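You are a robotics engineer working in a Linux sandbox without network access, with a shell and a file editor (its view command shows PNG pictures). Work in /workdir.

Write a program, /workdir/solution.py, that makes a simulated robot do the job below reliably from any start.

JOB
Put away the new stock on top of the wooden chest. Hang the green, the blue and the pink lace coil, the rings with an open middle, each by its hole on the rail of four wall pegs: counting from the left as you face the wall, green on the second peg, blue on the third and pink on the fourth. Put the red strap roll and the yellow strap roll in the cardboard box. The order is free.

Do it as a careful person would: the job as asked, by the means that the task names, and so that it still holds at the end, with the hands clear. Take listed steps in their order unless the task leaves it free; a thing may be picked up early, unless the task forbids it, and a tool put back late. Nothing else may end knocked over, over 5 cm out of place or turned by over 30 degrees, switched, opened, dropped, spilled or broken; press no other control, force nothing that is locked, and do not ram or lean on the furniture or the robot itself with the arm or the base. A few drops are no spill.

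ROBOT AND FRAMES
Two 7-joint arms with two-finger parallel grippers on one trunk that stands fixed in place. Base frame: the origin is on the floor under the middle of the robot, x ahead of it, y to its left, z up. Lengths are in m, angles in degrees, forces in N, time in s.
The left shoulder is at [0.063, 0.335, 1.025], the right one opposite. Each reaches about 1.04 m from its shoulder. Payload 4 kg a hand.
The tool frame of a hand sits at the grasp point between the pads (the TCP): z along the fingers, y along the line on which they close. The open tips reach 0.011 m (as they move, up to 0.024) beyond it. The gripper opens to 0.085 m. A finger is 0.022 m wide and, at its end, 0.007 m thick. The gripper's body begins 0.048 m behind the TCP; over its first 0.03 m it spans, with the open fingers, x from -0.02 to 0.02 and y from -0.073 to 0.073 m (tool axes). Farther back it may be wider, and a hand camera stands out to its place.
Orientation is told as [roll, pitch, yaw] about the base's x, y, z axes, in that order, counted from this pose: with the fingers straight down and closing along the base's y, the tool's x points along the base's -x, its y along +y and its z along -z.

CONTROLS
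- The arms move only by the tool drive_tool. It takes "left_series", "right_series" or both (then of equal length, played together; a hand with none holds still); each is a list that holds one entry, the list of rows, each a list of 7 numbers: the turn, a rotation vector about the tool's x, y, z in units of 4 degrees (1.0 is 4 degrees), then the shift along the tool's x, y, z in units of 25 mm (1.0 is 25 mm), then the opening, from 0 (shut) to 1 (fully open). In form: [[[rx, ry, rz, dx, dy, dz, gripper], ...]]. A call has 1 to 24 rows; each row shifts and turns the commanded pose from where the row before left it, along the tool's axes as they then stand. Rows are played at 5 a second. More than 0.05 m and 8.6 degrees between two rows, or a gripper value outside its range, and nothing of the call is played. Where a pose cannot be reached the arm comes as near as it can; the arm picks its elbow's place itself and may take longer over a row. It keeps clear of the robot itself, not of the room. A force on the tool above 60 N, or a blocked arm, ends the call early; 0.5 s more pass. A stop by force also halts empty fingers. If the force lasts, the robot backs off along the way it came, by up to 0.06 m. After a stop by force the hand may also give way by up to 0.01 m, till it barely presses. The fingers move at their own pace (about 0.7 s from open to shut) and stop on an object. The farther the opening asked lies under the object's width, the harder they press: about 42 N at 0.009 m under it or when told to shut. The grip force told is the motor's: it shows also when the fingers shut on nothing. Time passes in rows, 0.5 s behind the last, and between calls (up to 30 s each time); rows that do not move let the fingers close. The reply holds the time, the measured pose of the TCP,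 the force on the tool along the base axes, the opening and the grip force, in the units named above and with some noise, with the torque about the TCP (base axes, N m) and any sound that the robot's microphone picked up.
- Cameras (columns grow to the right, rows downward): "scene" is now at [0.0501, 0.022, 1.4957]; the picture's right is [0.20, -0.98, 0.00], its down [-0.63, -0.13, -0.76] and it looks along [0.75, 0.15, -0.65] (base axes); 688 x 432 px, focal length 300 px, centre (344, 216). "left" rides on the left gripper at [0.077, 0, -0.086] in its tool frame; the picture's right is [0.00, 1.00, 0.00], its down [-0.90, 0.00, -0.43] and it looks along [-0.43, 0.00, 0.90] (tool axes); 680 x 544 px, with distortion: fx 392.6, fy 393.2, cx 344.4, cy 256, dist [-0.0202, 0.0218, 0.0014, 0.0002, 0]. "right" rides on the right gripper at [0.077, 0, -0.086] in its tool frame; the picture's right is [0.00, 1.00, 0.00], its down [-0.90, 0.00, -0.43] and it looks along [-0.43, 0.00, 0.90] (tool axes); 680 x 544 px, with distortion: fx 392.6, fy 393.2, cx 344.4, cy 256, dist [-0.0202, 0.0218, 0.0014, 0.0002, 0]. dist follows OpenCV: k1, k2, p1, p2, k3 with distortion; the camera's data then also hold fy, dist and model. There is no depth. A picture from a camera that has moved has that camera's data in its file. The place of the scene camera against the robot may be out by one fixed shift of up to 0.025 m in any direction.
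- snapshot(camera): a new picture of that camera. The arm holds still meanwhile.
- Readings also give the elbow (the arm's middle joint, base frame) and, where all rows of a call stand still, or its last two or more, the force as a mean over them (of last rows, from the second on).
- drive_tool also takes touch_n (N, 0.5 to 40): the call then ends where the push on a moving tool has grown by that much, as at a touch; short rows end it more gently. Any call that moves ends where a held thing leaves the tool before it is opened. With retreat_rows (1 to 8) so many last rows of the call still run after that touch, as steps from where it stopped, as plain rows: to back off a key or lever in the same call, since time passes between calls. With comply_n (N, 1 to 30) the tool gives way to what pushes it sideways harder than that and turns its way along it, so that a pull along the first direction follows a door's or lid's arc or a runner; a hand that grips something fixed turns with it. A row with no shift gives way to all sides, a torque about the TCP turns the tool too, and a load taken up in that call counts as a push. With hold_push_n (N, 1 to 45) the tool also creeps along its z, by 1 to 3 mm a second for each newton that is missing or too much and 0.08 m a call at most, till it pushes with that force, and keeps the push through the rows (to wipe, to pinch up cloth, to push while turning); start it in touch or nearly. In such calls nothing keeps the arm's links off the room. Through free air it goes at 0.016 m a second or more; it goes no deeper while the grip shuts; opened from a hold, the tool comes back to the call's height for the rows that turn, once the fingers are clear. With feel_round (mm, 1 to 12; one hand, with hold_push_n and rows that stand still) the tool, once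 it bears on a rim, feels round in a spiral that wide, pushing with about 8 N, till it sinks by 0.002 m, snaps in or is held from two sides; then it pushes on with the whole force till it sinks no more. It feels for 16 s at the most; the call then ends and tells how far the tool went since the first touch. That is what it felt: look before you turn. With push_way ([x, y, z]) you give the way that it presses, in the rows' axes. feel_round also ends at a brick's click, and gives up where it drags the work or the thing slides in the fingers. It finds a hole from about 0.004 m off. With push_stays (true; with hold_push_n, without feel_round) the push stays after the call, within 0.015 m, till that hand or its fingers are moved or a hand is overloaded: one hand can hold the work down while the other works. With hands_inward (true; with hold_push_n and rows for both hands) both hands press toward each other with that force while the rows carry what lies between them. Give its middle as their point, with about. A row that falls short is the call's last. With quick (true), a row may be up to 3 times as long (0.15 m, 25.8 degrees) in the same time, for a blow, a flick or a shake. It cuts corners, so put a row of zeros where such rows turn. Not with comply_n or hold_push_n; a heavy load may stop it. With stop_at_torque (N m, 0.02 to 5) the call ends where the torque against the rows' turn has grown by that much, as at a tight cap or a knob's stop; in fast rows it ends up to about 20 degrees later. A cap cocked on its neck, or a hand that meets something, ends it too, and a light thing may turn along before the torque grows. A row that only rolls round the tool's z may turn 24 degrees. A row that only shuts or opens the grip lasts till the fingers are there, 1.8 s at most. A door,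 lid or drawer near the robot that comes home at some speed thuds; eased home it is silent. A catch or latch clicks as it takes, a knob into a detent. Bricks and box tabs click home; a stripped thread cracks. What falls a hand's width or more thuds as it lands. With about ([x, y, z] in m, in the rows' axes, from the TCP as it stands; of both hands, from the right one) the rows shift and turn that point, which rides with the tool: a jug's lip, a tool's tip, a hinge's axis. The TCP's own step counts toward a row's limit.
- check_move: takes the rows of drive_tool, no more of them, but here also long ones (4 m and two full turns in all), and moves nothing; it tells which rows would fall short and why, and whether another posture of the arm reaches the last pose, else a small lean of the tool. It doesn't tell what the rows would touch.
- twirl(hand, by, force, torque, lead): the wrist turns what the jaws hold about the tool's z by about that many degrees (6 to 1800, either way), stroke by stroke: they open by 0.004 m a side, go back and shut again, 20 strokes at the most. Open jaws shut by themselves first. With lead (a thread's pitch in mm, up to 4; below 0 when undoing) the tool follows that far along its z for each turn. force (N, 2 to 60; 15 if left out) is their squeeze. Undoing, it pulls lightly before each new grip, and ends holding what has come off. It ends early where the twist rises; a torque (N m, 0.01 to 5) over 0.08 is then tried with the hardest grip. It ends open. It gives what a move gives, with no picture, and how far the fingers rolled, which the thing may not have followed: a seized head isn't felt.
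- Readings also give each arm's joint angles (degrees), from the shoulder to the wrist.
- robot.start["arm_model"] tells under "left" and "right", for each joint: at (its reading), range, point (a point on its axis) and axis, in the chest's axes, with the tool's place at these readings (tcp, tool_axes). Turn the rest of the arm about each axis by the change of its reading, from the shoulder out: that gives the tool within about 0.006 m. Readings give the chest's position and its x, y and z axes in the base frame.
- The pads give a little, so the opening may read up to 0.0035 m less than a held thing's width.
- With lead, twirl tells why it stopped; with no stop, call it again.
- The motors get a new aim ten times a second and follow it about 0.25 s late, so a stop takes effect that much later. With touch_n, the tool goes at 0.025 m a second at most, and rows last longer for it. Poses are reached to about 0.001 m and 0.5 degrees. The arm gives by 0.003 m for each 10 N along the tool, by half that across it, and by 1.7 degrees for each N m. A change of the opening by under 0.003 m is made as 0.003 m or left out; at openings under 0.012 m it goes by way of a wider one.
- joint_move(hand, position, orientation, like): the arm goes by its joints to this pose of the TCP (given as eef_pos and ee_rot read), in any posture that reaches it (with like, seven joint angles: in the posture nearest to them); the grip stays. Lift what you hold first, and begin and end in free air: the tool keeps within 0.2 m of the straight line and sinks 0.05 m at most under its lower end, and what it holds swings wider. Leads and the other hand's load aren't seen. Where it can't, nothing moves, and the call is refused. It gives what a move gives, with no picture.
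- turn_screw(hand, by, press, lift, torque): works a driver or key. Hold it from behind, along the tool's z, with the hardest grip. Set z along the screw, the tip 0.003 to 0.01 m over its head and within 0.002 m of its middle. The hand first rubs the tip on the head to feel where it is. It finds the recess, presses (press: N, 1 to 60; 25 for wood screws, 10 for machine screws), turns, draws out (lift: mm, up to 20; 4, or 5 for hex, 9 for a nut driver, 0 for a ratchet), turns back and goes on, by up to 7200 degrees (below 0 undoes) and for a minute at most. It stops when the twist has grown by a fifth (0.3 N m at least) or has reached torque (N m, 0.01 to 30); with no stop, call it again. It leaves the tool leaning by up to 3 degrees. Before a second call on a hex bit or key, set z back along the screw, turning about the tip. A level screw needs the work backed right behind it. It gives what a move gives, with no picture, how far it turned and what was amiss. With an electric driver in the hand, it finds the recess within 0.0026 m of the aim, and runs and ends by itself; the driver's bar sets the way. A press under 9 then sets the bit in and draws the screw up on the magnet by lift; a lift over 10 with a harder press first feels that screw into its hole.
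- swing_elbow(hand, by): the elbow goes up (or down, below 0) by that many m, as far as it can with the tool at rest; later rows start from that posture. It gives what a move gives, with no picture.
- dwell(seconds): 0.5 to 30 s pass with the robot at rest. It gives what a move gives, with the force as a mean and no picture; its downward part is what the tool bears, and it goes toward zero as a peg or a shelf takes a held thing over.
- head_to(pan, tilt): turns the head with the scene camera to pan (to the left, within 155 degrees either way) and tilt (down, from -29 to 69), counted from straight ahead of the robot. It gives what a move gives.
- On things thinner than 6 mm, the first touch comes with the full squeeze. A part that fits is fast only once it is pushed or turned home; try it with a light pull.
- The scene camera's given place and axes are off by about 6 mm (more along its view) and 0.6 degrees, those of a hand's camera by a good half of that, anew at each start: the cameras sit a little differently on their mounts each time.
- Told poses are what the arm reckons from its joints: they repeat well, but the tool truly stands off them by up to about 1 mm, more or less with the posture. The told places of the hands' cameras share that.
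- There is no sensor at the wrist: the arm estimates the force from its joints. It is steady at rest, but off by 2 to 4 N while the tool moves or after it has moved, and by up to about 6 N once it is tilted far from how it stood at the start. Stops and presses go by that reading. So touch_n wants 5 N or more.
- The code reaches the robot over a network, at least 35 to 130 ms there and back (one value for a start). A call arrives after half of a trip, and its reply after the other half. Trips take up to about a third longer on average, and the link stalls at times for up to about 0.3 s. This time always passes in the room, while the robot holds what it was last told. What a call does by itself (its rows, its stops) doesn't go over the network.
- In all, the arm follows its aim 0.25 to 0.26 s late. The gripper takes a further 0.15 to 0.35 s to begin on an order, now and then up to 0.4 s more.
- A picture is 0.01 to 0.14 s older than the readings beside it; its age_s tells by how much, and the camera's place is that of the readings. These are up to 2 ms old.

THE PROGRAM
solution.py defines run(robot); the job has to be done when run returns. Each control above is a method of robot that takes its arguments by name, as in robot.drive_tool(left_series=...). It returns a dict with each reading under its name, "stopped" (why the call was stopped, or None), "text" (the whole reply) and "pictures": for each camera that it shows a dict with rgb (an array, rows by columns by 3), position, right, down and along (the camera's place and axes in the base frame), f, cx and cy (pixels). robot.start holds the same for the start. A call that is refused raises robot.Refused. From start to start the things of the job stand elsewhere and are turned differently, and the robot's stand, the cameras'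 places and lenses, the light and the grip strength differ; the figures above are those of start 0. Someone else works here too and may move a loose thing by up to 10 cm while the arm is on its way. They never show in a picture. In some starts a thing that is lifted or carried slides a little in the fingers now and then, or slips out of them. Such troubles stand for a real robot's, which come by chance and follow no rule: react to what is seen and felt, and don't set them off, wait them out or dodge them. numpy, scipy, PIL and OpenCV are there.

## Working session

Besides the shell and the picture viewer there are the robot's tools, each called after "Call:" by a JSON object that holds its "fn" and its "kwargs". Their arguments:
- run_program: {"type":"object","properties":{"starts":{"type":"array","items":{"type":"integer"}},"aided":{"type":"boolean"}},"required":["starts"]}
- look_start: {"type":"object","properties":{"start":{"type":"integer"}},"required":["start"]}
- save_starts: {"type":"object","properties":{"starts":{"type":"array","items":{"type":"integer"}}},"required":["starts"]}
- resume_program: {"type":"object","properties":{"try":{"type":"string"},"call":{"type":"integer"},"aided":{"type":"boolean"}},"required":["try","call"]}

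Start 0 reads:
clock: 0.0
left_eef_pos: [0.3559, 0.1204, 1.2319]
left_ee_rot: [-0.1, 0.1, 0.1]
left_contact_force: [0.0, 0.0, 0.0]
left_wrist_torque: [0.0, 0.0, 0.0]
left_finger_gap: 0.0851
left_grip_force: 0.0
left_joint angles: [30.7, 9.1, -5.5, 62.2, 0.8, 108.8, 143.9]
left_elbow: [0.12, 0.301, 1.4401]
right_eef_pos: [0.325, -0.1888, 1.2323]
right_ee_rot: [0.0, 0.0, 0.0]
right_contact_force: [0.0, 0.0, 0.0]
right_wrist_torque: [0.0, 0.0, 0.0]
right_finger_gap: 0.0851
right_grip_force: 0.1
right_joint angles: [28.6, 0.1, 0.9, 72.1, -0.1, 107.8, 152.2]
right_elbow: [0.0631, -0.334, 1.446]
chest position: [0.0001, -0.0001, 1.0246]
chest axes: [[1.0, -0.0002, 0.0], [0.0002, 1.0, 0.0], [0.0, 0.0, 1.0]]
head pan, tilt: [11.7, 40.3]
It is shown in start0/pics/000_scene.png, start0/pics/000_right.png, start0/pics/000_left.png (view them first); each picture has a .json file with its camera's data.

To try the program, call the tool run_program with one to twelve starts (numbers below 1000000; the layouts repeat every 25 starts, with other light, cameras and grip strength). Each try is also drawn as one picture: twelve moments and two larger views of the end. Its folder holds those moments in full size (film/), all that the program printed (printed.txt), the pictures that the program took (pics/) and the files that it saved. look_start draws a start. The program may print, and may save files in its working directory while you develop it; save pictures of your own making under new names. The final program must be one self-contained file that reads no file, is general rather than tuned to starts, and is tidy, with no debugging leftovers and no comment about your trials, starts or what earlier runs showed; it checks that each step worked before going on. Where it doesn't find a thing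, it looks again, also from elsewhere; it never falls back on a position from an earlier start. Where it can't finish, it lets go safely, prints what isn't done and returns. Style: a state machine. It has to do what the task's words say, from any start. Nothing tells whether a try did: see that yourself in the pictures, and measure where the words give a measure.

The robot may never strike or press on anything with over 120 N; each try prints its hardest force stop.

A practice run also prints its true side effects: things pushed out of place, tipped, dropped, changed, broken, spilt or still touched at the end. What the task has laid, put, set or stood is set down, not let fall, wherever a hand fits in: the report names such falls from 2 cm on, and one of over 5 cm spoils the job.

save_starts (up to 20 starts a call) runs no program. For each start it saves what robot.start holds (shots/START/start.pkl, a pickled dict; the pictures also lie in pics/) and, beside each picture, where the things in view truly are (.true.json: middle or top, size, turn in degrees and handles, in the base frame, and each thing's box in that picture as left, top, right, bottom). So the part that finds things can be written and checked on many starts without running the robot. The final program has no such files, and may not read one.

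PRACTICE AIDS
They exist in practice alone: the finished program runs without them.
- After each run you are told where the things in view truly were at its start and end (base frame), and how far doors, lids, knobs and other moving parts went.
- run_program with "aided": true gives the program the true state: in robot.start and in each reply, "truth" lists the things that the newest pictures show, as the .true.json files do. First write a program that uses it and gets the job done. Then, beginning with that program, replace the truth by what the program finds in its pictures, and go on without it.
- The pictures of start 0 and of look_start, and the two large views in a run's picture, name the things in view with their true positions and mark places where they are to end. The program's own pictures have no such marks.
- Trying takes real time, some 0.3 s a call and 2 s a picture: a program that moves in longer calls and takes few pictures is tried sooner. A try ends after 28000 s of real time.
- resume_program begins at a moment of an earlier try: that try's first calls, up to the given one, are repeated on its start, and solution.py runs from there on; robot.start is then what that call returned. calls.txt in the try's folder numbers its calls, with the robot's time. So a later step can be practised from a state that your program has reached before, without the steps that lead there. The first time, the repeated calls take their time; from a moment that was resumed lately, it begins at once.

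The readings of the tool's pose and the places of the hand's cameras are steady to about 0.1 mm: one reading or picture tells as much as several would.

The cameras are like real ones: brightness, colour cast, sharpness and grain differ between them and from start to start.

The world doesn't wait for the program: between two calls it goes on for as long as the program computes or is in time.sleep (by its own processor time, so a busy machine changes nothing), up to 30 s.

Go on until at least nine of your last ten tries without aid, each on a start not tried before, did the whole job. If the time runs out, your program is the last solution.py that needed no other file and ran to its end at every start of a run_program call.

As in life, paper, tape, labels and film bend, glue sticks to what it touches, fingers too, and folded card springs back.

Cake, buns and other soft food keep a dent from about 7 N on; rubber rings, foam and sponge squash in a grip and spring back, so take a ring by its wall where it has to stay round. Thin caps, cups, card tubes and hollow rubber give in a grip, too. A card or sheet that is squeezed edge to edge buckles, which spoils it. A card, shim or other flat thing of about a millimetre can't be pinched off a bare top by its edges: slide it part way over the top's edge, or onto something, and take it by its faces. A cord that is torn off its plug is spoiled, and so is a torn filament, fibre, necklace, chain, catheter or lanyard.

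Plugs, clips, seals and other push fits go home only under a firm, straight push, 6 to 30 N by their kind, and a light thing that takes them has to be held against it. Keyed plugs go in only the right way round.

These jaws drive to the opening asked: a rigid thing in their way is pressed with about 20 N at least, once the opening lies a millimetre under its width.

```bash
cd /workdir; ls -laR . | head -50; cat start0/pics/*.json; nproc; free -g; python3 -c "import cv2,scipy,numpy,sys;print(cv2.__version__,scipy.__version__,numpy.__version__,sys.version)"
```

```text
.:
total 16
drwxr-xr-x  4 agent agent 4096 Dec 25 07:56 .
drwxr-xr-x 22 root  root  4096 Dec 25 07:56 ..
drwxr-xr-x  2 agent agent 4096 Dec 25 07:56 pics
drwxr-xr-x  3 agent agent 4096 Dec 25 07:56 start0

./pics:
total 8
drwxr-xr-x 2 agent agent 4096 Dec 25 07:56 .
drwxr-xr-x 4 agent agent 4096 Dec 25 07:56 ..

./start0:
total 12
drwxr-xr-x 3 agent agent 4096 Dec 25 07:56 .
drwxr-xr-x 4 agent agent 4096 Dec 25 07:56 ..
drwxr-xr-x 2 agent agent 4096 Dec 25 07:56 pics

./start0/pics:
total 1200
drwxr-xr-x 2 agent agent   4096 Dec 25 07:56 .
drwxr-xr-x 3 agent agent   4096 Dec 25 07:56 ..
-rw-r--r-- 1 agent agent    274 Jan  1  1970 000_left.json
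-rw-r--r-- 1 agent agent 403006 Jan  1  1970 000_left.png
-rw-r--r-- 1 agent agent    274 Jan  1  1970 000_right.json
-rw-r--r-- 1 agent agent 386586 Jan  1  1970 000_right.png
-rw-r--r-- 1 agent agent    196 Jan  1  1970 000_scene.json
-rw-r--r-- 1 agent agent 410537 Jan  1  1970 000_scene.png
{"position": [0.2789, 0.1209, 1.3176], "right": [-0.0008, 1.0, -0.0018], "down": [0.9033, 0.0014, 0.4291], "along": [0.4291, -0.0012, -0.9033], "f": 392.6, "cx": 344.4, "cy": 256.0, "fy": 393.2, "dist": [-0.0202, 0.0218, 0.0014, 0.0002, 0], "model": "radial", "age_s": 0.04}{"position": [0.247, -0.1886, 1.3181], "right": [0.0022, 1.0, 0.0002], "down": [0.9026, -0.0021, 0.4306], "along": [0.4306, -0.0007, -0.9026], "f": 392.6, "cx": 344.4, "cy": 256.0, "fy": 393.2, "dist": [-0.0202, 0.0218, 0.0014, 0.0002, 0], "model": "radial", "age_s": 0.048}{"position": [0.0501, 0.022, 1.4957], "right": [0.203, -0.9792, 0.0], "down": [-0.6334, -0.1313, -0.7626], "along": [0.7467, 0.1548, -0.6469], "f": 299.9, "cx": 344.0, "cy": 216.0, "age_s": 0.043}2
               total        used        free      shared  buff/cache   available
Mem:               3           0           3           0           0           3
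Swap:              0           0           0
4.12.0 1.16.1 2.3.5 3.13.15 (main, Aug  5 2026, 12:25:43) [GCC 15.3.0]
```

View /workdir/start0/pics/000_scene.png

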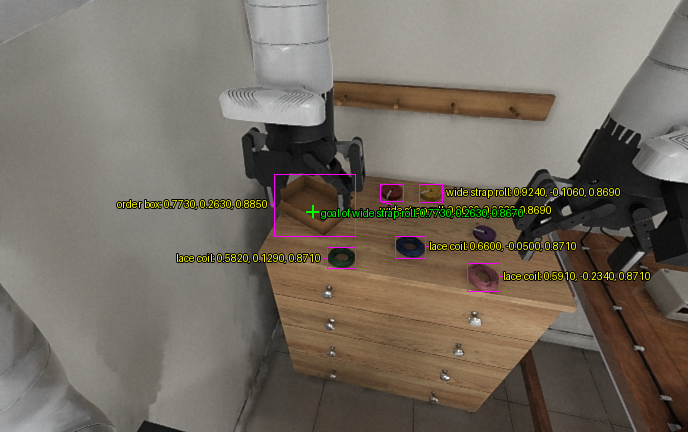

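View /workdir/start0/pics/000_right.png

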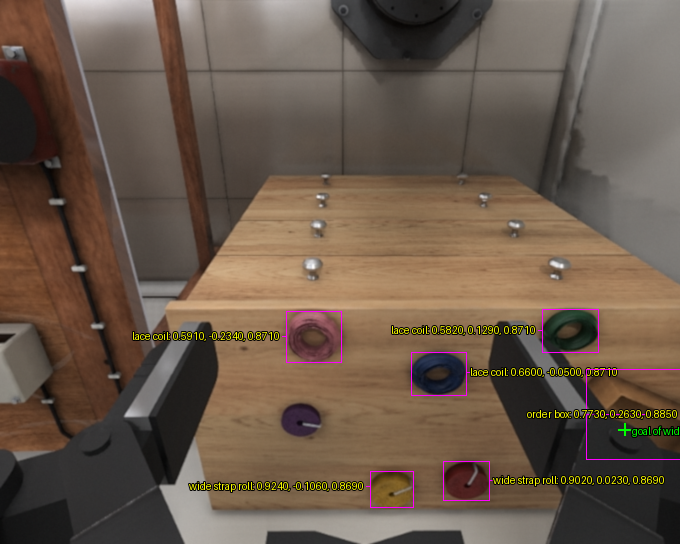

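View /workdir/start0/pics/000_left.png

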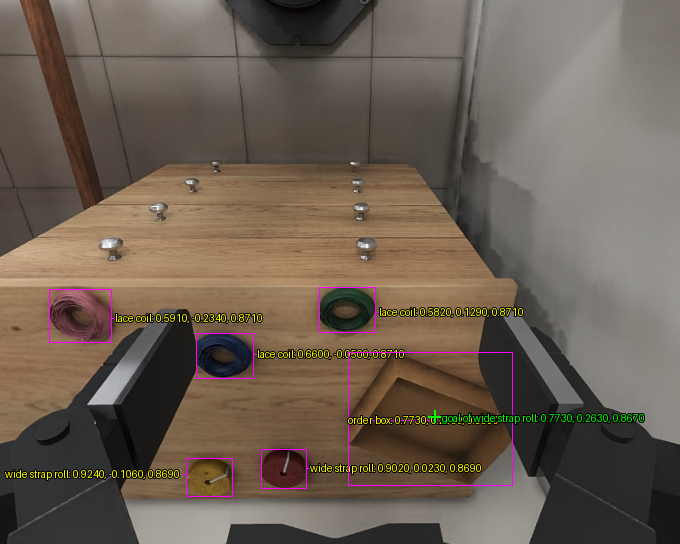

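Call:
{"fn": "save_starts", "kwargs": {"starts": [0,1,2,3,4,5,6,7,8,9,10,11]}}

```text
shots/0: start.pkl, pics/000_scene.true.json, pics/000_right.true.json, pics/000_left.true.json
shots/1: start.pkl, pics/000_scene.true.json, pics/000_right.true.json, pics/000_left.true.json
shots/2: start.pkl, pics/000_scene.true.json, pics/000_right.true.json, pics/000_left.true.json
shots/3: start.pkl, pics/000_scene.true.json, pics/000_right.true.json, pics/000_left.true.json
shots/4: start.pkl, pics/000_scene.true.json, pics/000_right.true.json, pics/000_left.true.json
shots/5: start.pkl, pics/000_scene.true.json, pics/000_right.true.json, pics/000_left.true.json
shots/6: start.pkl, pics/000_scene.true.json, pics/000_right.true.json, pics/000_left.true.json
shots/7: start.pkl, pics/000_scene.true.json, pics/000_right.true.json, pics/000_left.true.json
shots/8: start.pkl, pics/000_scene.true.json, pics/000_right.true.json, pics/000_left.true.json
shots/9: start.pkl, pics/000_scene.true.json, pics/000_right.true.json, pics/000_left.true.json
shots/10: start.pkl, pics/000_scene.true.json, pics/000_right.true.json, pics/000_left.true.json
shots/11: start.pkl, pics/000_scene.true.json, pics/000_right.true.json, pics/000_left.true.json
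```

Call:
{"fn": "look_start", "kwargs": {"start": 1}}

```text
clock: 0.0
left_eef_pos: [0.3533, 0.1279, 1.2321]
left_ee_rot: [-0.1, 0.1, -0.1]
left_contact_force: [0.0, 0.0, 0.0]
left_wrist_torque: [0.0, 0.0, 0.0]
left_finger_gap: 0.0851
left_grip_force: 0.0
left_joint angles: [29.6, 8.1, -6.0, 63.4, 0.8, 108.6, 144.8]
left_elbow: [0.1139, 0.306, 1.4409]
right_eef_pos: [0.3501, -0.1385, 1.2316]
right_ee_rot: [-0.1, 0.2, -0.1]
right_contact_force: [0.0, 0.0, 0.0]
right_wrist_torque: [0.0, 0.0, 0.0]
right_finger_gap: 0.0851
right_grip_force: 0.0
right_joint angles: [30.3, 6.9, -3.5, 64.8, 0.4, 108.4, 146.3]
right_elbow: [0.1061, -0.3091, 1.443]
chest position: [0.0001, -0.0001, 1.0247]
chest axes: [[1.0, -0.0002, 0.0], [0.0002, 1.0, 0.0], [0.0, 0.0, 1.0]]
head pan, tilt: [-1.9, 41.1]
pictures: runs/002_start1/pics/000_scene.png, runs/002_start1/pics/000_right.png, runs/002_start1/pics/000_left.png
```

```bash
cd /workdir; ls shots/0 shots/0/pics; cat shots/0/pics/000_scene.true.json; python3 -c "
import pickle
d=pickle.load(open('shots/0/start.pkl','rb'))
for k,v in d.items():
    if k=='pictures':
        for c,p in v.items(): print(c,{a:(b if a!='rgb' else b.shape) for a,b in p.items()})
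    else: print(k,':',v)
"
```

```text
shots/0:
pics
start.pkl

shots/0/pics:
000_left.json
000_left.png
000_left.true.json
000_right.json
000_right.png
000_right.true.json
000_scene.json
000_scene.png
000_scene.true.json
{"time_s": 0.0, "things": [{"name": "lace coil", "centre": [0.66, -0.05, 0.871], "size": [0.084, 0.076, 0.022], "yaw": -99.0, "tilt": 0, "foot_top_z": [0.86, 0.882], "box": [395, 236, 425, 258]}, {"name": "third coil peg", "top": [0.935, -0.12, 1.162], "size": [0.016, 0.08], "yaw": -90.0}, {"name": "lace coil", "centre": [0.582, 0.129, 0.871], "size": [0.077, 0.069, 0.023], "yaw": -87.0, "tilt": 0, "foot_top_z": [0.86, 0.883], "box": [327, 247, 355, 268]}, {"name": "second coil peg", "top": [0.935, 0.04, 1.162], "size": [0.016, 0.08], "yaw": -90.0}, {"name": "lace coil", "centre": [0.591, -0.234, 0.871], "size": [0.085, 0.076, 0.021], "yaw": 8.0, "tilt": 0, "foot_top_z": [0.86, 0.881], "box": [467, 263, 499, 291]}, {"name": "fourth coil peg", "top": [0.935, -0.28, 1.162], "size": [0.016, 0.08], "yaw": -90.0}, {"name": "wide strap roll", "centre": [0.902, 0.023, 0.869], "size": [0.075, 0.075, 0.018], "yaw": 165.0, "tilt": 0, "foot_top_z": [0.86, 0.878], "box": [380, 184, 403, 201]}, {"name": "order box", "centre": [0.773, 0.263, 0.885], "size": [0.22, 0.15, 0.05], "yaw": 64.0, "tilt": 0, "foot_top_z": [0.86, 0.91], "box": [274, 174, 355, 236]}, {"name": "wide strap roll", "centre": [0.924, -0.106, 0.869], "size": [0.075, 0.075, 0.018], "yaw": 122.0, "tilt": 0, "foot_top_z": [0.86, 0.878], "box": [419, 184, 442, 202]}]}stopped : None
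text : clock: 0.0
left_eef_pos: [0.3559, 0.1204, 1.2319]
left_ee_rot: [-0.1, 0.1, 0.1]
left_contact_force: [0.0, 0.0, 0.0]
left_wrist_torque: [0.0, 0.0, 0.0]
left_finger_gap: 0.0851
left_grip_force: 0.0
left_joint angles: [30.7, 9.1, -5.5, 62.2, 0.8, 108.8, 143.9]
left_elbow: [0.12, 0.301, 1.4401]
right_eef_pos: [0.325, -0.1888, 1.2323]
right_ee_rot: [0.0, 0.0, 0.0]
right_contact_force: [0.0, 0.0, 0.0]
right_wrist_torque: [0.0, 0.0, 0.0]
right_finger_gap: 0.0851
right_grip_force: 0.1
right_joint angles: [28.6, 0.1, 0.9, 72.1, -0.1, 107.8, 152.2]
right_elbow: [0.0631, -0.334, 1.446]
chest position: [0.0001, -0.0001, 1.0246]
chest axes: [[1.0, -0.0002, 0.0], [0.0002, 1.0, 0.0], [0.0, 0.0, 1.0]]
head pan, tilt: [11.7, 40.3]
clock : 0.0
left_eef_pos : [0.3559, 0.1204, 1.2319]
left_ee_rot : [-0.1, 0.1, 0.1]
left_contact_force : [0.0, 0.0, 0.0]
left_wrist_torque : [0.0, 0.0, 0.0]
left_finger_gap : 0.0851
left_grip_force : 0.0
left_joint angles : [30.7, 9.1, -5.5, 62.2, 0.8, 108.8, 143.9]
left_elbow : [0.12, 0.301, 1.4401]
right_eef_pos : [0.325, -0.1888, 1.2323]
right_ee_rot : [0.0, 0.0, 0.0]
right_contact_force : [0.0, 0.0, 0.0]
right_wrist_torque : [0.0, 0.0, 0.0]
right_finger_gap : 0.0851
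right_grip_force : 0.1
right_joint angles : [28.6, 0.1, 0.9, 72.1, -0.1, 107.8, 152.2]
right_elbow : [0.0631, -0.334, 1.446]
chest position : [0.0001, -0.0001, 1.0246]
chest axes : [[1.0, -0.0002, 0.0], [0.0002, 1.0, 0.0], [0.0, 0.0, 1.0]]
head pan, tilt : [11.7, 40.3]
scene {'position': array([0.0501, 0.022 , 1.4957]), 'right': array([ 0.203 , -0.9792,  0.    ]), 'down': array([-0.6334, -0.1313, -0.7626]), 'along': array([ 0.7467,  0.1548, -0.6469]), 'f': 299.9, 'cx': 344.0, 'cy': 216.0, 'age_s': 0.043, 'rgb': (432, 688, 3)}
right {'position': array([ 0.247 , -0.1886,  1.3181]), 'right': array([2.2e-03, 1.0e+00, 2.0e-04]), 'down': array([ 0.9026, -0.0021,  0.4306]), 'along': array([ 4.306e-01, -7.000e-04, -9.026e-01]), 'f': 392.6, 'cx': 344.4, 'cy': 256.0, 'fy': 393.2, 'dist': array([-0.0202,  0.0218,  0.0014,  0.0002,  0.    ]), 'model': 'radial', 'age_s': 0.048, 'rgb': (544, 680, 3)}
left {'position': array([0.2789, 0.1209, 1.3176]), 'right': array([-8.0e-04,  1.0e+00, -1.8e-03]), 'down': array([0.9033, 0.0014, 0.4291]), 'along': array([ 0.4291, -0.0012, -0.9033]), 'f': 392.6, 'cx': 344.4, 'cy': 256.0, 'fy': 393.2, 'dist': array([-0.0202,  0.0218,  0.0014,  0.0002,  0.    ]), 'model': 'radial', 'age_s': 0.04, 'rgb': (544, 680, 3)}
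arm_model : {'left': {'at': [30.75, 9.12, -5.5, 62.2, 0.76, 108.77, 143.91], 'range': [[-175.0, 175.0], [-126.0, 126.0], [-175.0, 175.0], [2.0, 145.0], [-175.0, 175.0], [-117.0, 117.0], [-175.0, 175.0]], 'point': [[0.06, 0.33, -0.1284], [0.0627, 0.3346, 0.0], [0.0947, 0.323, 0.2077], [0.1196, 0.3009, 0.4155], [0.2757, 0.18, 0.4825], [0.3569, 0.1211, 0.5165], [0.3564, 0.1206, 0.3491]], 'axis': [[0.0, 0.0, -1.0], [0.5113, 0.8594, 0.0], [0.1362, -0.081, 0.9874], [0.5902, 0.8071, -0.0152], [0.7674, -0.5551, 0.3209], [0.5869, 0.8097, -0.0027], [-0.0024, -0.0016, -1.0]], 'slides': [False, False, False, False, False, False, False], 'tcp': [0.3561, 0.1204, 0.207], 'tool_axes': [[-1.0, -0.0027, 0.0024], [-0.0027, 1.0, -0.0016], [-0.0024, -0.0016, -1.0]]}, 'right': {'at': [28.6, 0.13, 0.85, 72.09, -0.05, 107.81, 152.21], 'range': [[-175.0, 175.0], [-126.0, 126.0], [-175.0, 175.0], [2.0, 145.0], [-175.0, 175.0], [-117.0, 117.0], [-175.0, 175.0]], 'point': [[0.06, -0.33, -0.1284], [0.0626, -0.3347, 0.0], [0.066, -0.3401, 0.2104], [0.0635, -0.3342, 0.4208], [0.2362, -0.2362, 0.4844], [0.3254, -0.189, 0.5168], [0.3251, -0.1888, 0.3493]], 'axis': [[0.0, 0.0, 1.0], [-0.4787, 0.878, 0.0], [-0.002, -0.0011, -1.0], [-0.4656, 0.885, 0.0], [-0.8427, -0.4434, -0.3054], [-0.4659, 0.8849, 0.0008], [0.0009, -0.0005, 1.0]], 'slides': [False, False, False, False, False, False, False], 'tcp': [0.325, -0.1887, 0.2073], 'tool_axes': [[-1.0, 0.0004, 0.0009], [0.0004, 1.0, 0.0005], [-0.0009, 0.0005, -1.0]]}}
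```

```bash
cd /workdir; python3 -c "
import cv2,numpy as np
ims=[cv2.imread(f'shots/{i}/pics/000_scene.png') for i in range(12)]
for i,im in enumerate(ims): cv2.putText(im,str(i),(5,25),0,0.8,(0,255,255),2)
cv2.imwrite('pics/m0.png',np.vstack([np.hstack(ims[i:i+2]) for i in range(0,6,2)]))
cv2.imwrite('pics/m1.png',np.vstack([np.hstack(ims[i:i+2]) for i in range(6,12,2)]))
"
```

```text
(no output)
```

View /workdir/pics/m0.png

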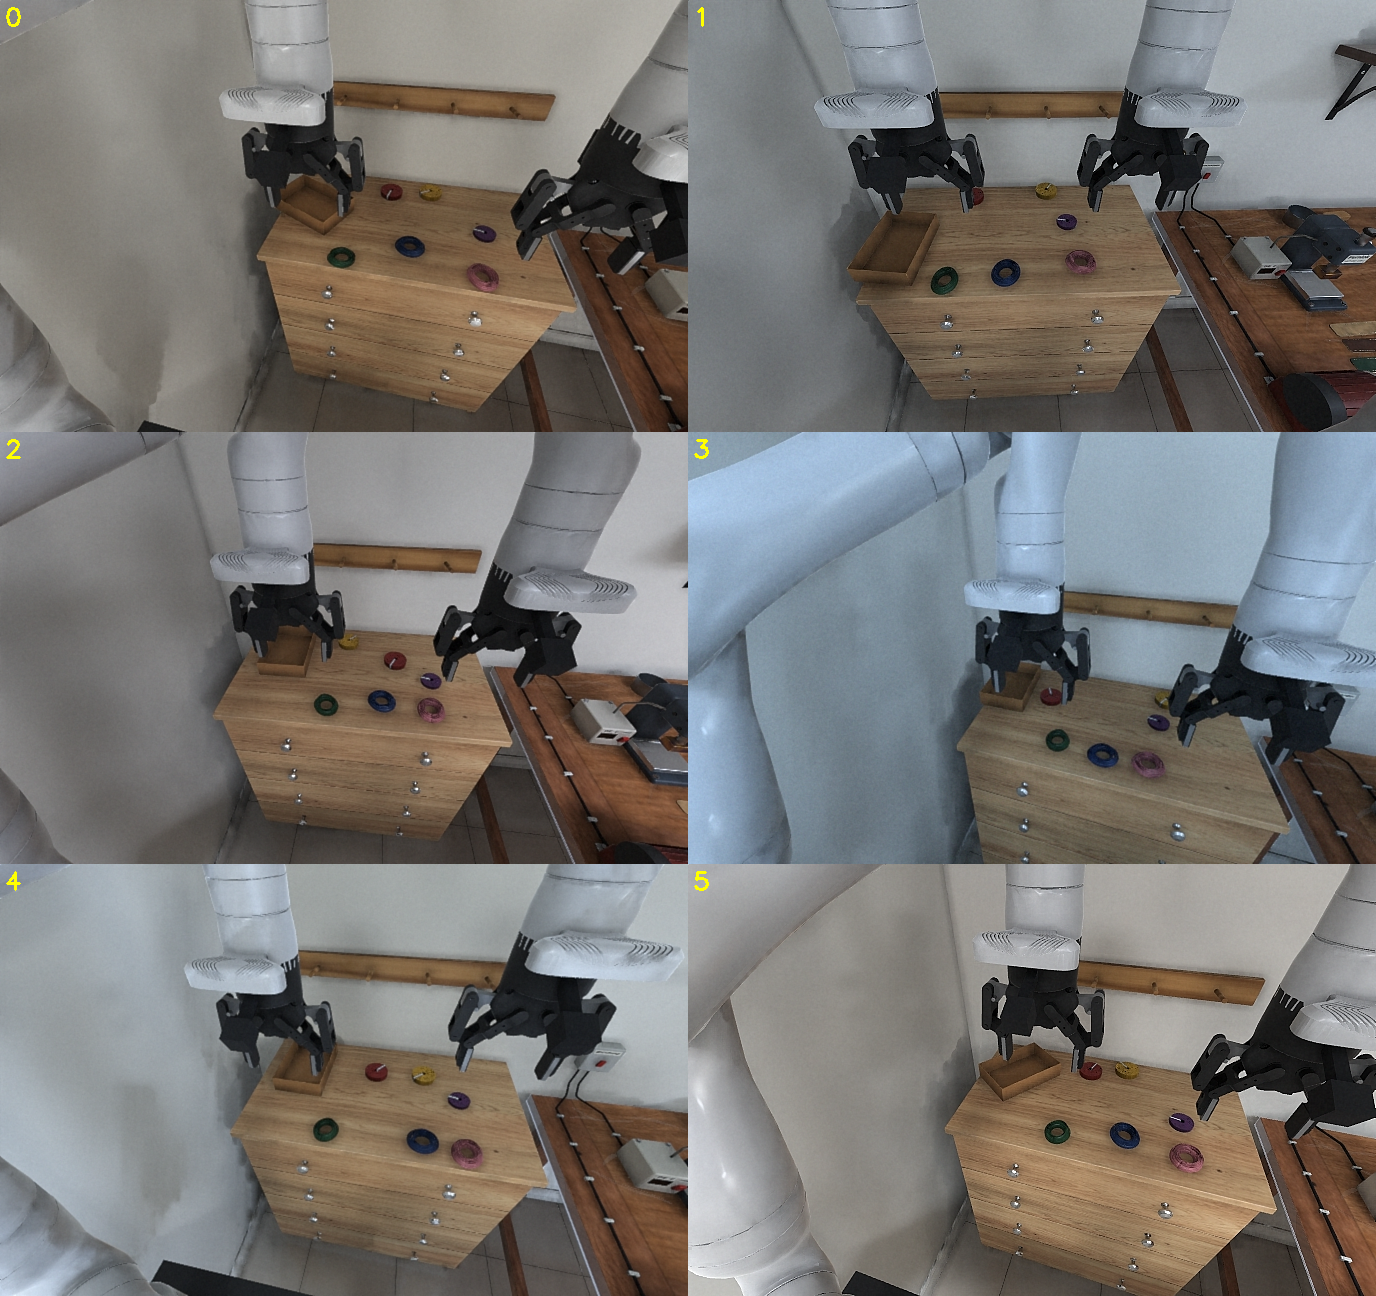

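View /workdir/pics/m1.png

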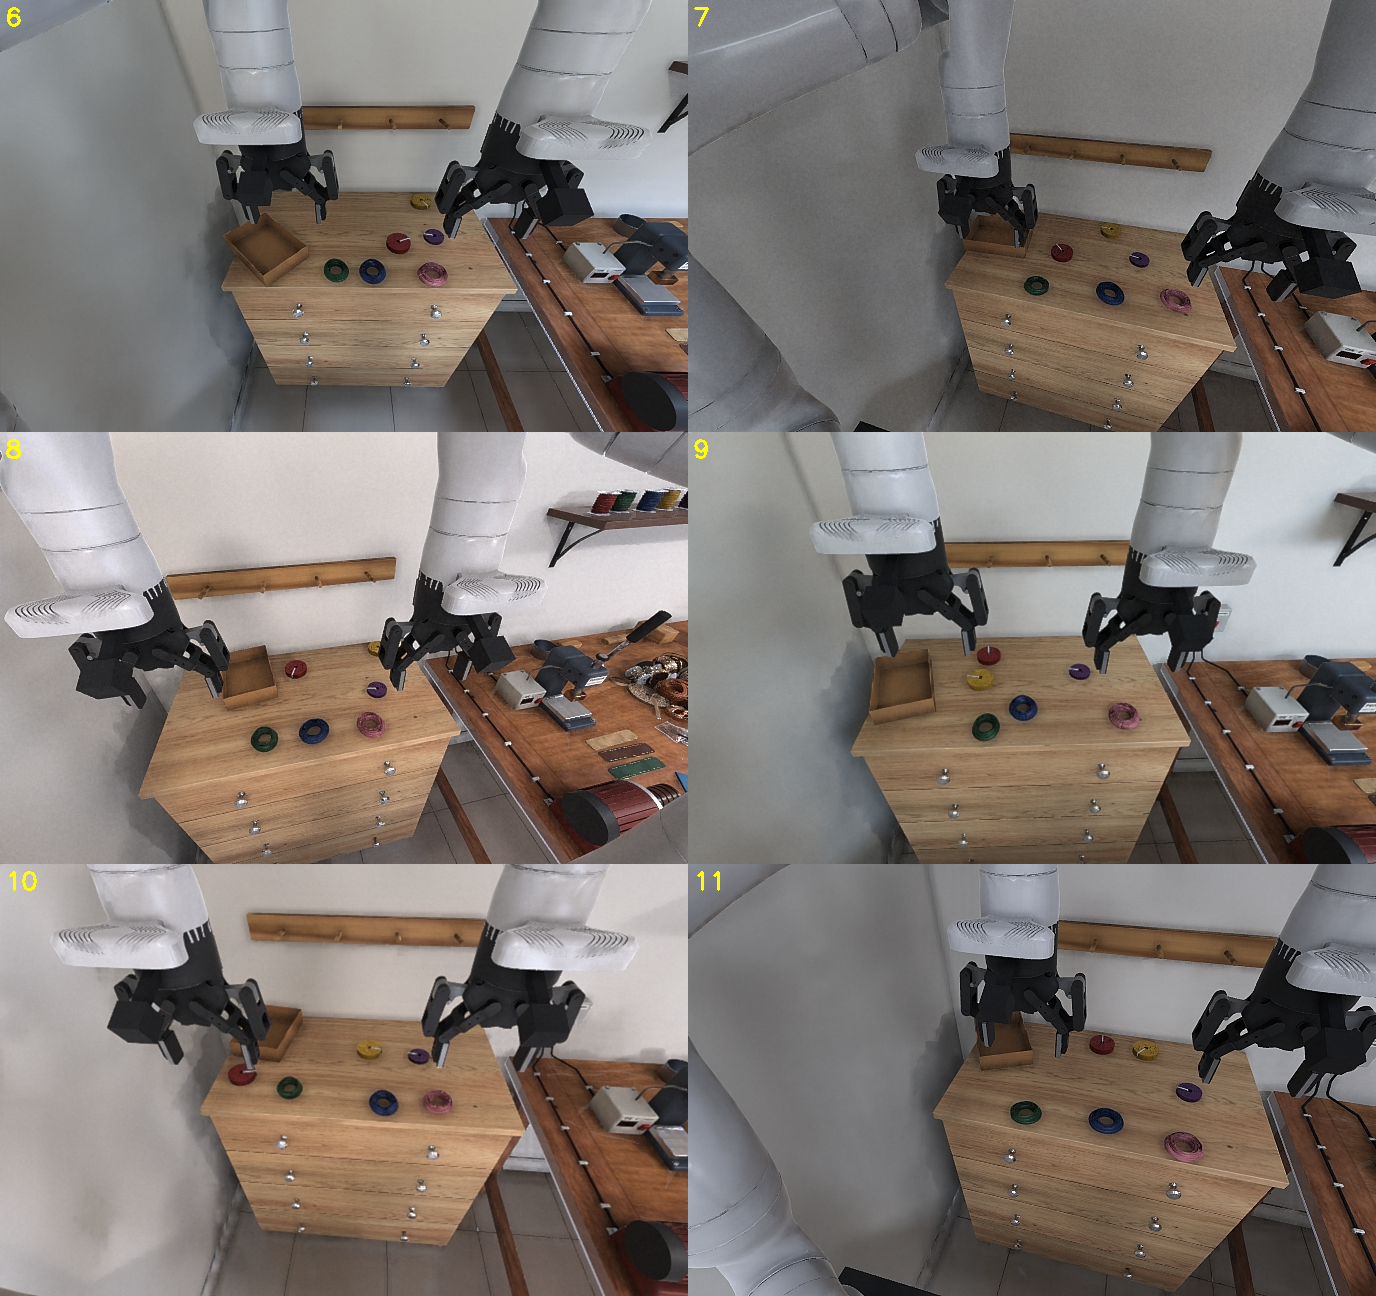

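```bash
cd /workdir; python3 -c "
import json,pickle
for i in range(12):
    print('---',i)
    seen={}
    for c in ['scene','left','right']:
        for t in json.load(open(f'shots/{i}/pics/000_{c}.true.json'))['things']:
            k=(t['name'],tuple(t.get('centre',t.get('top'))))
            seen[k]=t
    for k,t in sorted(seen.items()): print(k,t['size'],t['yaw'],t.get('foot_top_z'))
"
```

```text
--- 0
('fourth coil peg', (0.935, -0.28, 1.162)) [0.016, 0.08] -90.0 None
('lace coil', (0.582, 0.129, 0.871)) [0.077, 0.069, 0.023] -87.0 [0.86, 0.883]
('lace coil', (0.591, -0.234, 0.871)) [0.085, 0.076, 0.021] 8.0 [0.86, 0.881]
('lace coil', (0.66, -0.05, 0.871)) [0.084, 0.076, 0.022] -99.0 [0.86, 0.882]
('order box', (0.773, 0.263, 0.885)) [0.22, 0.15, 0.05] 64.0 [0.86, 0.91]
('second coil peg', (0.935, 0.04, 1.162)) [0.016, 0.08] -90.0 None
('third coil peg', (0.935, -0.12, 1.162)) [0.016, 0.08] -90.0 None
('wide strap roll', (0.902, 0.023, 0.869)) [0.075, 0.075, 0.018] 165.0 [0.86, 0.878]
('wide strap roll', (0.924, -0.106, 0.869)) [0.075, 0.075, 0.018] 122.0 [0.86, 0.878]
--- 1
('fourth coil peg', (0.835, -0.23, 1.162)) [0.016, 0.08] -90.0 None
('lace coil', (0.493, 0.204, 0.871)) [0.077, 0.069, 0.023] 1.0 [0.86, 0.883]
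('lace coil', (0.513, 0.051, 0.871)) [0.084, 0.076, 0.022] -13.0 [0.86, 0.882]
('lace coil', (0.541, -0.149, 0.871)) [0.085, 0.076, 0.021] 62.0 [0.86, 0.881]
('order box', (0.603, 0.345, 0.885)) [0.22, 0.15, 0.05] -7.0 [0.86, 0.91]
('second coil peg', (0.835, 0.09, 1.162)) [0.016, 0.08] -90.0 None
('third coil peg', (0.835, -0.07, 1.162)) [0.016, 0.08] -90.0 None
('wide strap roll', (0.831, 0.169, 0.869)) [0.075, 0.075, 0.018] 162.0 [0.86, 0.878]
('wide strap roll', (0.854, -0.081, 0.869)) [0.075, 0.075, 0.018] -32.0 [0.86, 0.878]
--- 2
('fourth coil peg', (0.885, -0.23, 1.162)) [0.016, 0.08] -90.0 None
('lace coil', (0.563, 0.1, 0.871)) [0.077, 0.069, 0.023] -145.0 [0.86, 0.883]
('lace coil', (0.576, -0.194, 0.871)) [0.085, 0.076, 0.021] 172.0 [0.86, 0.881]
('lace coil', (0.594, -0.057, 0.871)) [0.084, 0.076, 0.022] -117.0 [0.86, 0.882]
('order box', (0.776, 0.26, 0.885)) [0.22, 0.15, 0.05] -179.0 [0.86, 0.91]
('second coil peg', (0.885, 0.09, 1.162)) [0.016, 0.08] -90.0 None
('third coil peg', (0.885, -0.07, 1.162)) [0.016, 0.08] -90.0 None
('wide strap roll', (0.772, -0.102, 0.869)) [0.075, 0.075, 0.018] 154.0 [0.86, 0.878]
('wide strap roll', (0.857, 0.063, 0.869)) [0.075, 0.075, 0.018] -41.0 [0.86, 0.878]
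--- 3
('fourth coil peg', (0.935, -0.23, 1.162)) [0.016, 0.08] -90.0 None
('lace coil', (0.626, 0.009, 0.871)) [0.084, 0.076, 0.022] -75.0 [0.86, 0.882]
('lace coil', (0.629, -0.107, 0.871)) [0.085, 0.076, 0.021] 90.0 [0.86, 0.881]
('lace coil', (0.643, 0.137, 0.871)) [0.077, 0.069, 0.023] 178.0 [0.86, 0.883]
('order box', (0.84, 0.347, 0.885)) [0.22, 0.15, 0.05] 0.0 [0.86, 0.91]
('second coil peg', (0.935, 0.09, 1.162)) [0.016, 0.08] -90.0 None
('third coil peg', (0.935, -0.07, 1.162)) [0.016, 0.08] -90.0 None
('wide strap roll', (0.824, 0.2, 0.869)) [0.075, 0.075, 0.018] 24.0 [0.86, 0.878]
('wide strap roll', (0.915, -0.175, 0.869)) [0.075, 0.075, 0.018] 146.0 [0.86, 0.878]
--- 4
('fourth coil peg', (0.835, -0.23, 1.162)) [0.016, 0.08] -90.0 None
('lace coil', (0.494, -0.211, 0.871)) [0.085, 0.076, 0.021] 162.0 [0.86, 0.881]
('lace coil', (0.501, 0.153, 0.871)) [0.077, 0.069, 0.023] 171.0 [0.86, 0.883]
('lace coil', (0.511, -0.103, 0.871)) [0.084, 0.076, 0.022] 96.0 [0.86, 0.882]
('order box', (0.733, 0.269, 0.885)) [0.22, 0.15, 0.05] 178.0 [0.86, 0.91]
('second coil peg', (0.835, 0.09, 1.162)) [0.016, 0.08] -90.0 None
('third coil peg', (0.835, -0.07, 1.162)) [0.016, 0.08] -90.0 None
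('wide strap roll', (0.753, 0.043, 0.869)) [0.075, 0.075, 0.018] -40.0 [0.86, 0.878]
('wide strap roll', (0.763, -0.107, 0.869)) [0.075, 0.075, 0.018] 131.0 [0.86, 0.878]
--- 5
('fourth coil peg', (0.885, -0.23, 1.162)) [0.016, 0.08] -90.0 None
('lace coil', (0.569, 0.11, 0.871)) [0.077, 0.069, 0.023] 173.0 [0.86, 0.883]
('lace coil', (0.579, -0.212, 0.871)) [0.085, 0.076, 0.021] 146.0 [0.86, 0.881]
('lace coil', (0.608, -0.063, 0.871)) [0.084, 0.076, 0.022] 24.0 [0.86, 0.882]
('order box', (0.773, 0.282, 0.885)) [0.22, 0.15, 0.05] 141.0 [0.86, 0.91]
('second coil peg', (0.885, 0.09, 1.162)) [0.016, 0.08] -90.0 None
('third coil peg', (0.885, -0.07, 1.162)) [0.016, 0.08] -90.0 None
('wide strap roll', (0.851, 0.061, 0.869)) [0.075, 0.075, 0.018] -21.0 [0.86, 0.878]
('wide strap roll', (0.89, -0.054, 0.869)) [0.075, 0.075, 0.018] 43.0 [0.86, 0.878]
--- 6
('fourth coil peg', (0.885, -0.28, 1.162)) [0.016, 0.08] -90.0 None
('lace coil', (0.54, -0.222, 0.871)) [0.085, 0.076, 0.021] 104.0 [0.86, 0.881]
('lace coil', (0.55, -0.055, 0.871)) [0.084, 0.076, 0.022] 180.0 [0.86, 0.882]
('lace coil', (0.551, 0.047, 0.871)) [0.077, 0.069, 0.023] 36.0 [0.86, 0.883]
('order box', (0.626, 0.262, 0.885)) [0.22, 0.15, 0.05] 47.0 [0.86, 0.91]
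('second coil peg', (0.885, 0.04, 1.162)) [0.016, 0.08] -90.0 None
('third coil peg', (0.885, -0.12, 1.162)) [0.016, 0.08] -90.0 None
('wide strap roll', (0.657, -0.142, 0.869)) [0.075, 0.075, 0.018] -69.0 [0.86, 0.878]
('wide strap roll', (0.868, -0.254, 0.869)) [0.075, 0.075, 0.018] -155.0 [0.86, 0.878]
--- 7
('fourth coil peg', (0.885, -0.23, 1.162)) [0.016, 0.08] -90.0 None
('lace coil', (0.557, 0.132, 0.871)) [0.077, 0.069, 0.023] -84.0 [0.86, 0.883]
('lace coil', (0.584, -0.084, 0.871)) [0.084, 0.076, 0.022] 54.0 [0.86, 0.882]
('lace coil', (0.605, -0.265, 0.871)) [0.085, 0.076, 0.021] 57.0 [0.86, 0.881]
('order box', (0.732, 0.312, 0.885)) [0.22, 0.15, 0.05] -87.0 [0.86, 0.91]
('second coil peg', (0.885, 0.09, 1.162)) [0.016, 0.08] -90.0 None
('third coil peg', (0.885, -0.07, 1.162)) [0.016, 0.08] -90.0 None
('wide strap roll', (0.715, 0.079, 0.869)) [0.075, 0.075, 0.018] 42.0 [0.86, 0.878]
('wide strap roll', (0.881, -0.082, 0.869)) [0.075, 0.075, 0.018] 87.0 [0.86, 0.878]
--- 8
('fourth coil peg', (0.835, -0.28, 1.162)) [0.016, 0.08] -90.0 None
('lace coil', (0.515, -0.203, 0.871)) [0.085, 0.076, 0.021] -158.0 [0.86, 0.881]
('lace coil', (0.529, -0.048, 0.871)) [0.084, 0.076, 0.022] 117.0 [0.86, 0.882]
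('lace coil', (0.532, 0.082, 0.871)) [0.077, 0.069, 0.023] -151.0 [0.86, 0.883]
('order box', (0.776, 0.135, 0.885)) [0.22, 0.15, 0.05] -171.0 [0.86, 0.91]
('second coil peg', (0.835, 0.04, 1.162)) [0.016, 0.08] -90.0 None
('third coil peg', (0.835, -0.12, 1.162)) [0.016, 0.08] -90.0 None
('wide strap roll', (0.788, -0.019, 0.869)) [0.075, 0.075, 0.018] 159.0 [0.86, 0.878]
('wide strap roll', (0.837, -0.328, 0.869)) [0.075, 0.075, 0.018] -131.0 [0.86, 0.878]
--- 9
('fourth coil peg', (0.885, -0.23, 1.162)) [0.016, 0.08] -90.0 None
('lace coil', (0.551, 0.1, 0.871)) [0.077, 0.069, 0.023] 3.0 [0.86, 0.883]
('lace coil', (0.575, -0.247, 0.871)) [0.085, 0.076, 0.021] 155.0 [0.86, 0.881]
('lace coil', (0.612, 0.008, 0.871)) [0.084, 0.076, 0.022] -173.0 [0.86, 0.882]
('order box', (0.698, 0.336, 0.885)) [0.22, 0.15, 0.05] 15.0 [0.86, 0.91]
('second coil peg', (0.885, 0.09, 1.162)) [0.016, 0.08] -90.0 None
('third coil peg', (0.885, -0.07, 1.162)) [0.016, 0.08] -90.0 None
('wide strap roll', (0.722, 0.129, 0.869)) [0.075, 0.075, 0.018] 78.0 [0.86, 0.878]
('wide strap roll', (0.832, 0.113, 0.869)) [0.075, 0.075, 0.018] 6.0 [0.86, 0.878]
--- 10
('fourth coil peg', (0.935, -0.23, 1.162)) [0.016, 0.08] -90.0 None
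('lace coil', (0.605, -0.054, 0.871)) [0.084, 0.076, 0.022] -171.0 [0.86, 0.882]
('lace coil', (0.619, -0.191, 0.871)) [0.085, 0.076, 0.021] -34.0 [0.86, 0.881]
('lace coil', (0.638, 0.195, 0.871)) [0.077, 0.069, 0.023] -160.0 [0.86, 0.883]
('order box', (0.863, 0.306, 0.885)) [0.22, 0.15, 0.05] -8.0 [0.86, 0.91]
('second coil peg', (0.935, 0.09, 1.162)) [0.016, 0.08] -90.0 None
('third coil peg', (0.935, -0.07, 1.162)) [0.016, 0.08] -90.0 None
('wide strap roll', (0.677, 0.336, 0.869)) [0.075, 0.075, 0.018] -77.0 [0.86, 0.878]
('wide strap roll', (0.814, -0.012, 0.869)) [0.075, 0.075, 0.018] -98.0 [0.86, 0.878]
--- 11
('fourth coil peg', (0.885, -0.23, 1.162)) [0.016, 0.08] -90.0 None
('lace coil', (0.537, -0.185, 0.871)) [0.085, 0.076, 0.021] 88.0 [0.86, 0.881]
('lace coil', (0.549, 0.182, 0.871)) [0.077, 0.069, 0.023] 110.0 [0.86, 0.883]
('lace coil', (0.571, -0.01, 0.871)) [0.084, 0.076, 0.022] 102.0 [0.86, 0.882]
('order box', (0.806, 0.327, 0.885)) [0.22, 0.15, 0.05] -155.0 [0.86, 0.91]
('second coil peg', (0.885, 0.09, 1.162)) [0.016, 0.08] -90.0 None
('third coil peg', (0.885, -0.07, 1.162)) [0.016, 0.08] -90.0 None
('wide strap roll', (0.866, 0.029, 0.869)) [0.075, 0.075, 0.018] 4.0 [0.86, 0.878]
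('wide strap roll', (0.87, -0.098, 0.869)) [0.075, 0.075, 0.018] 145.0 [0.86, 0.878]
```

```bash
cd /workdir; python3 -c "
import cv2,numpy as np
ims=[cv2.imread(f'shots/{i}/pics/000_left.png') for i in range(12)]
cv2.imwrite('pics/m0.png',np.vstack([np.hstack([cv2.resize(x[250:],None,fx=1,fy=1) for x in ims[i:i+2]]) for i in range(0,8,2)]))
im=cv2.imread('shots/0/pics/000_scene.png')
cv2.imwrite('pics/m1.png',cv2.resize(im[60:310,240:590],None,fx=4,fy=4,interpolation=cv2.INTER_CUBIC))
"
```

```text
(no output)
```

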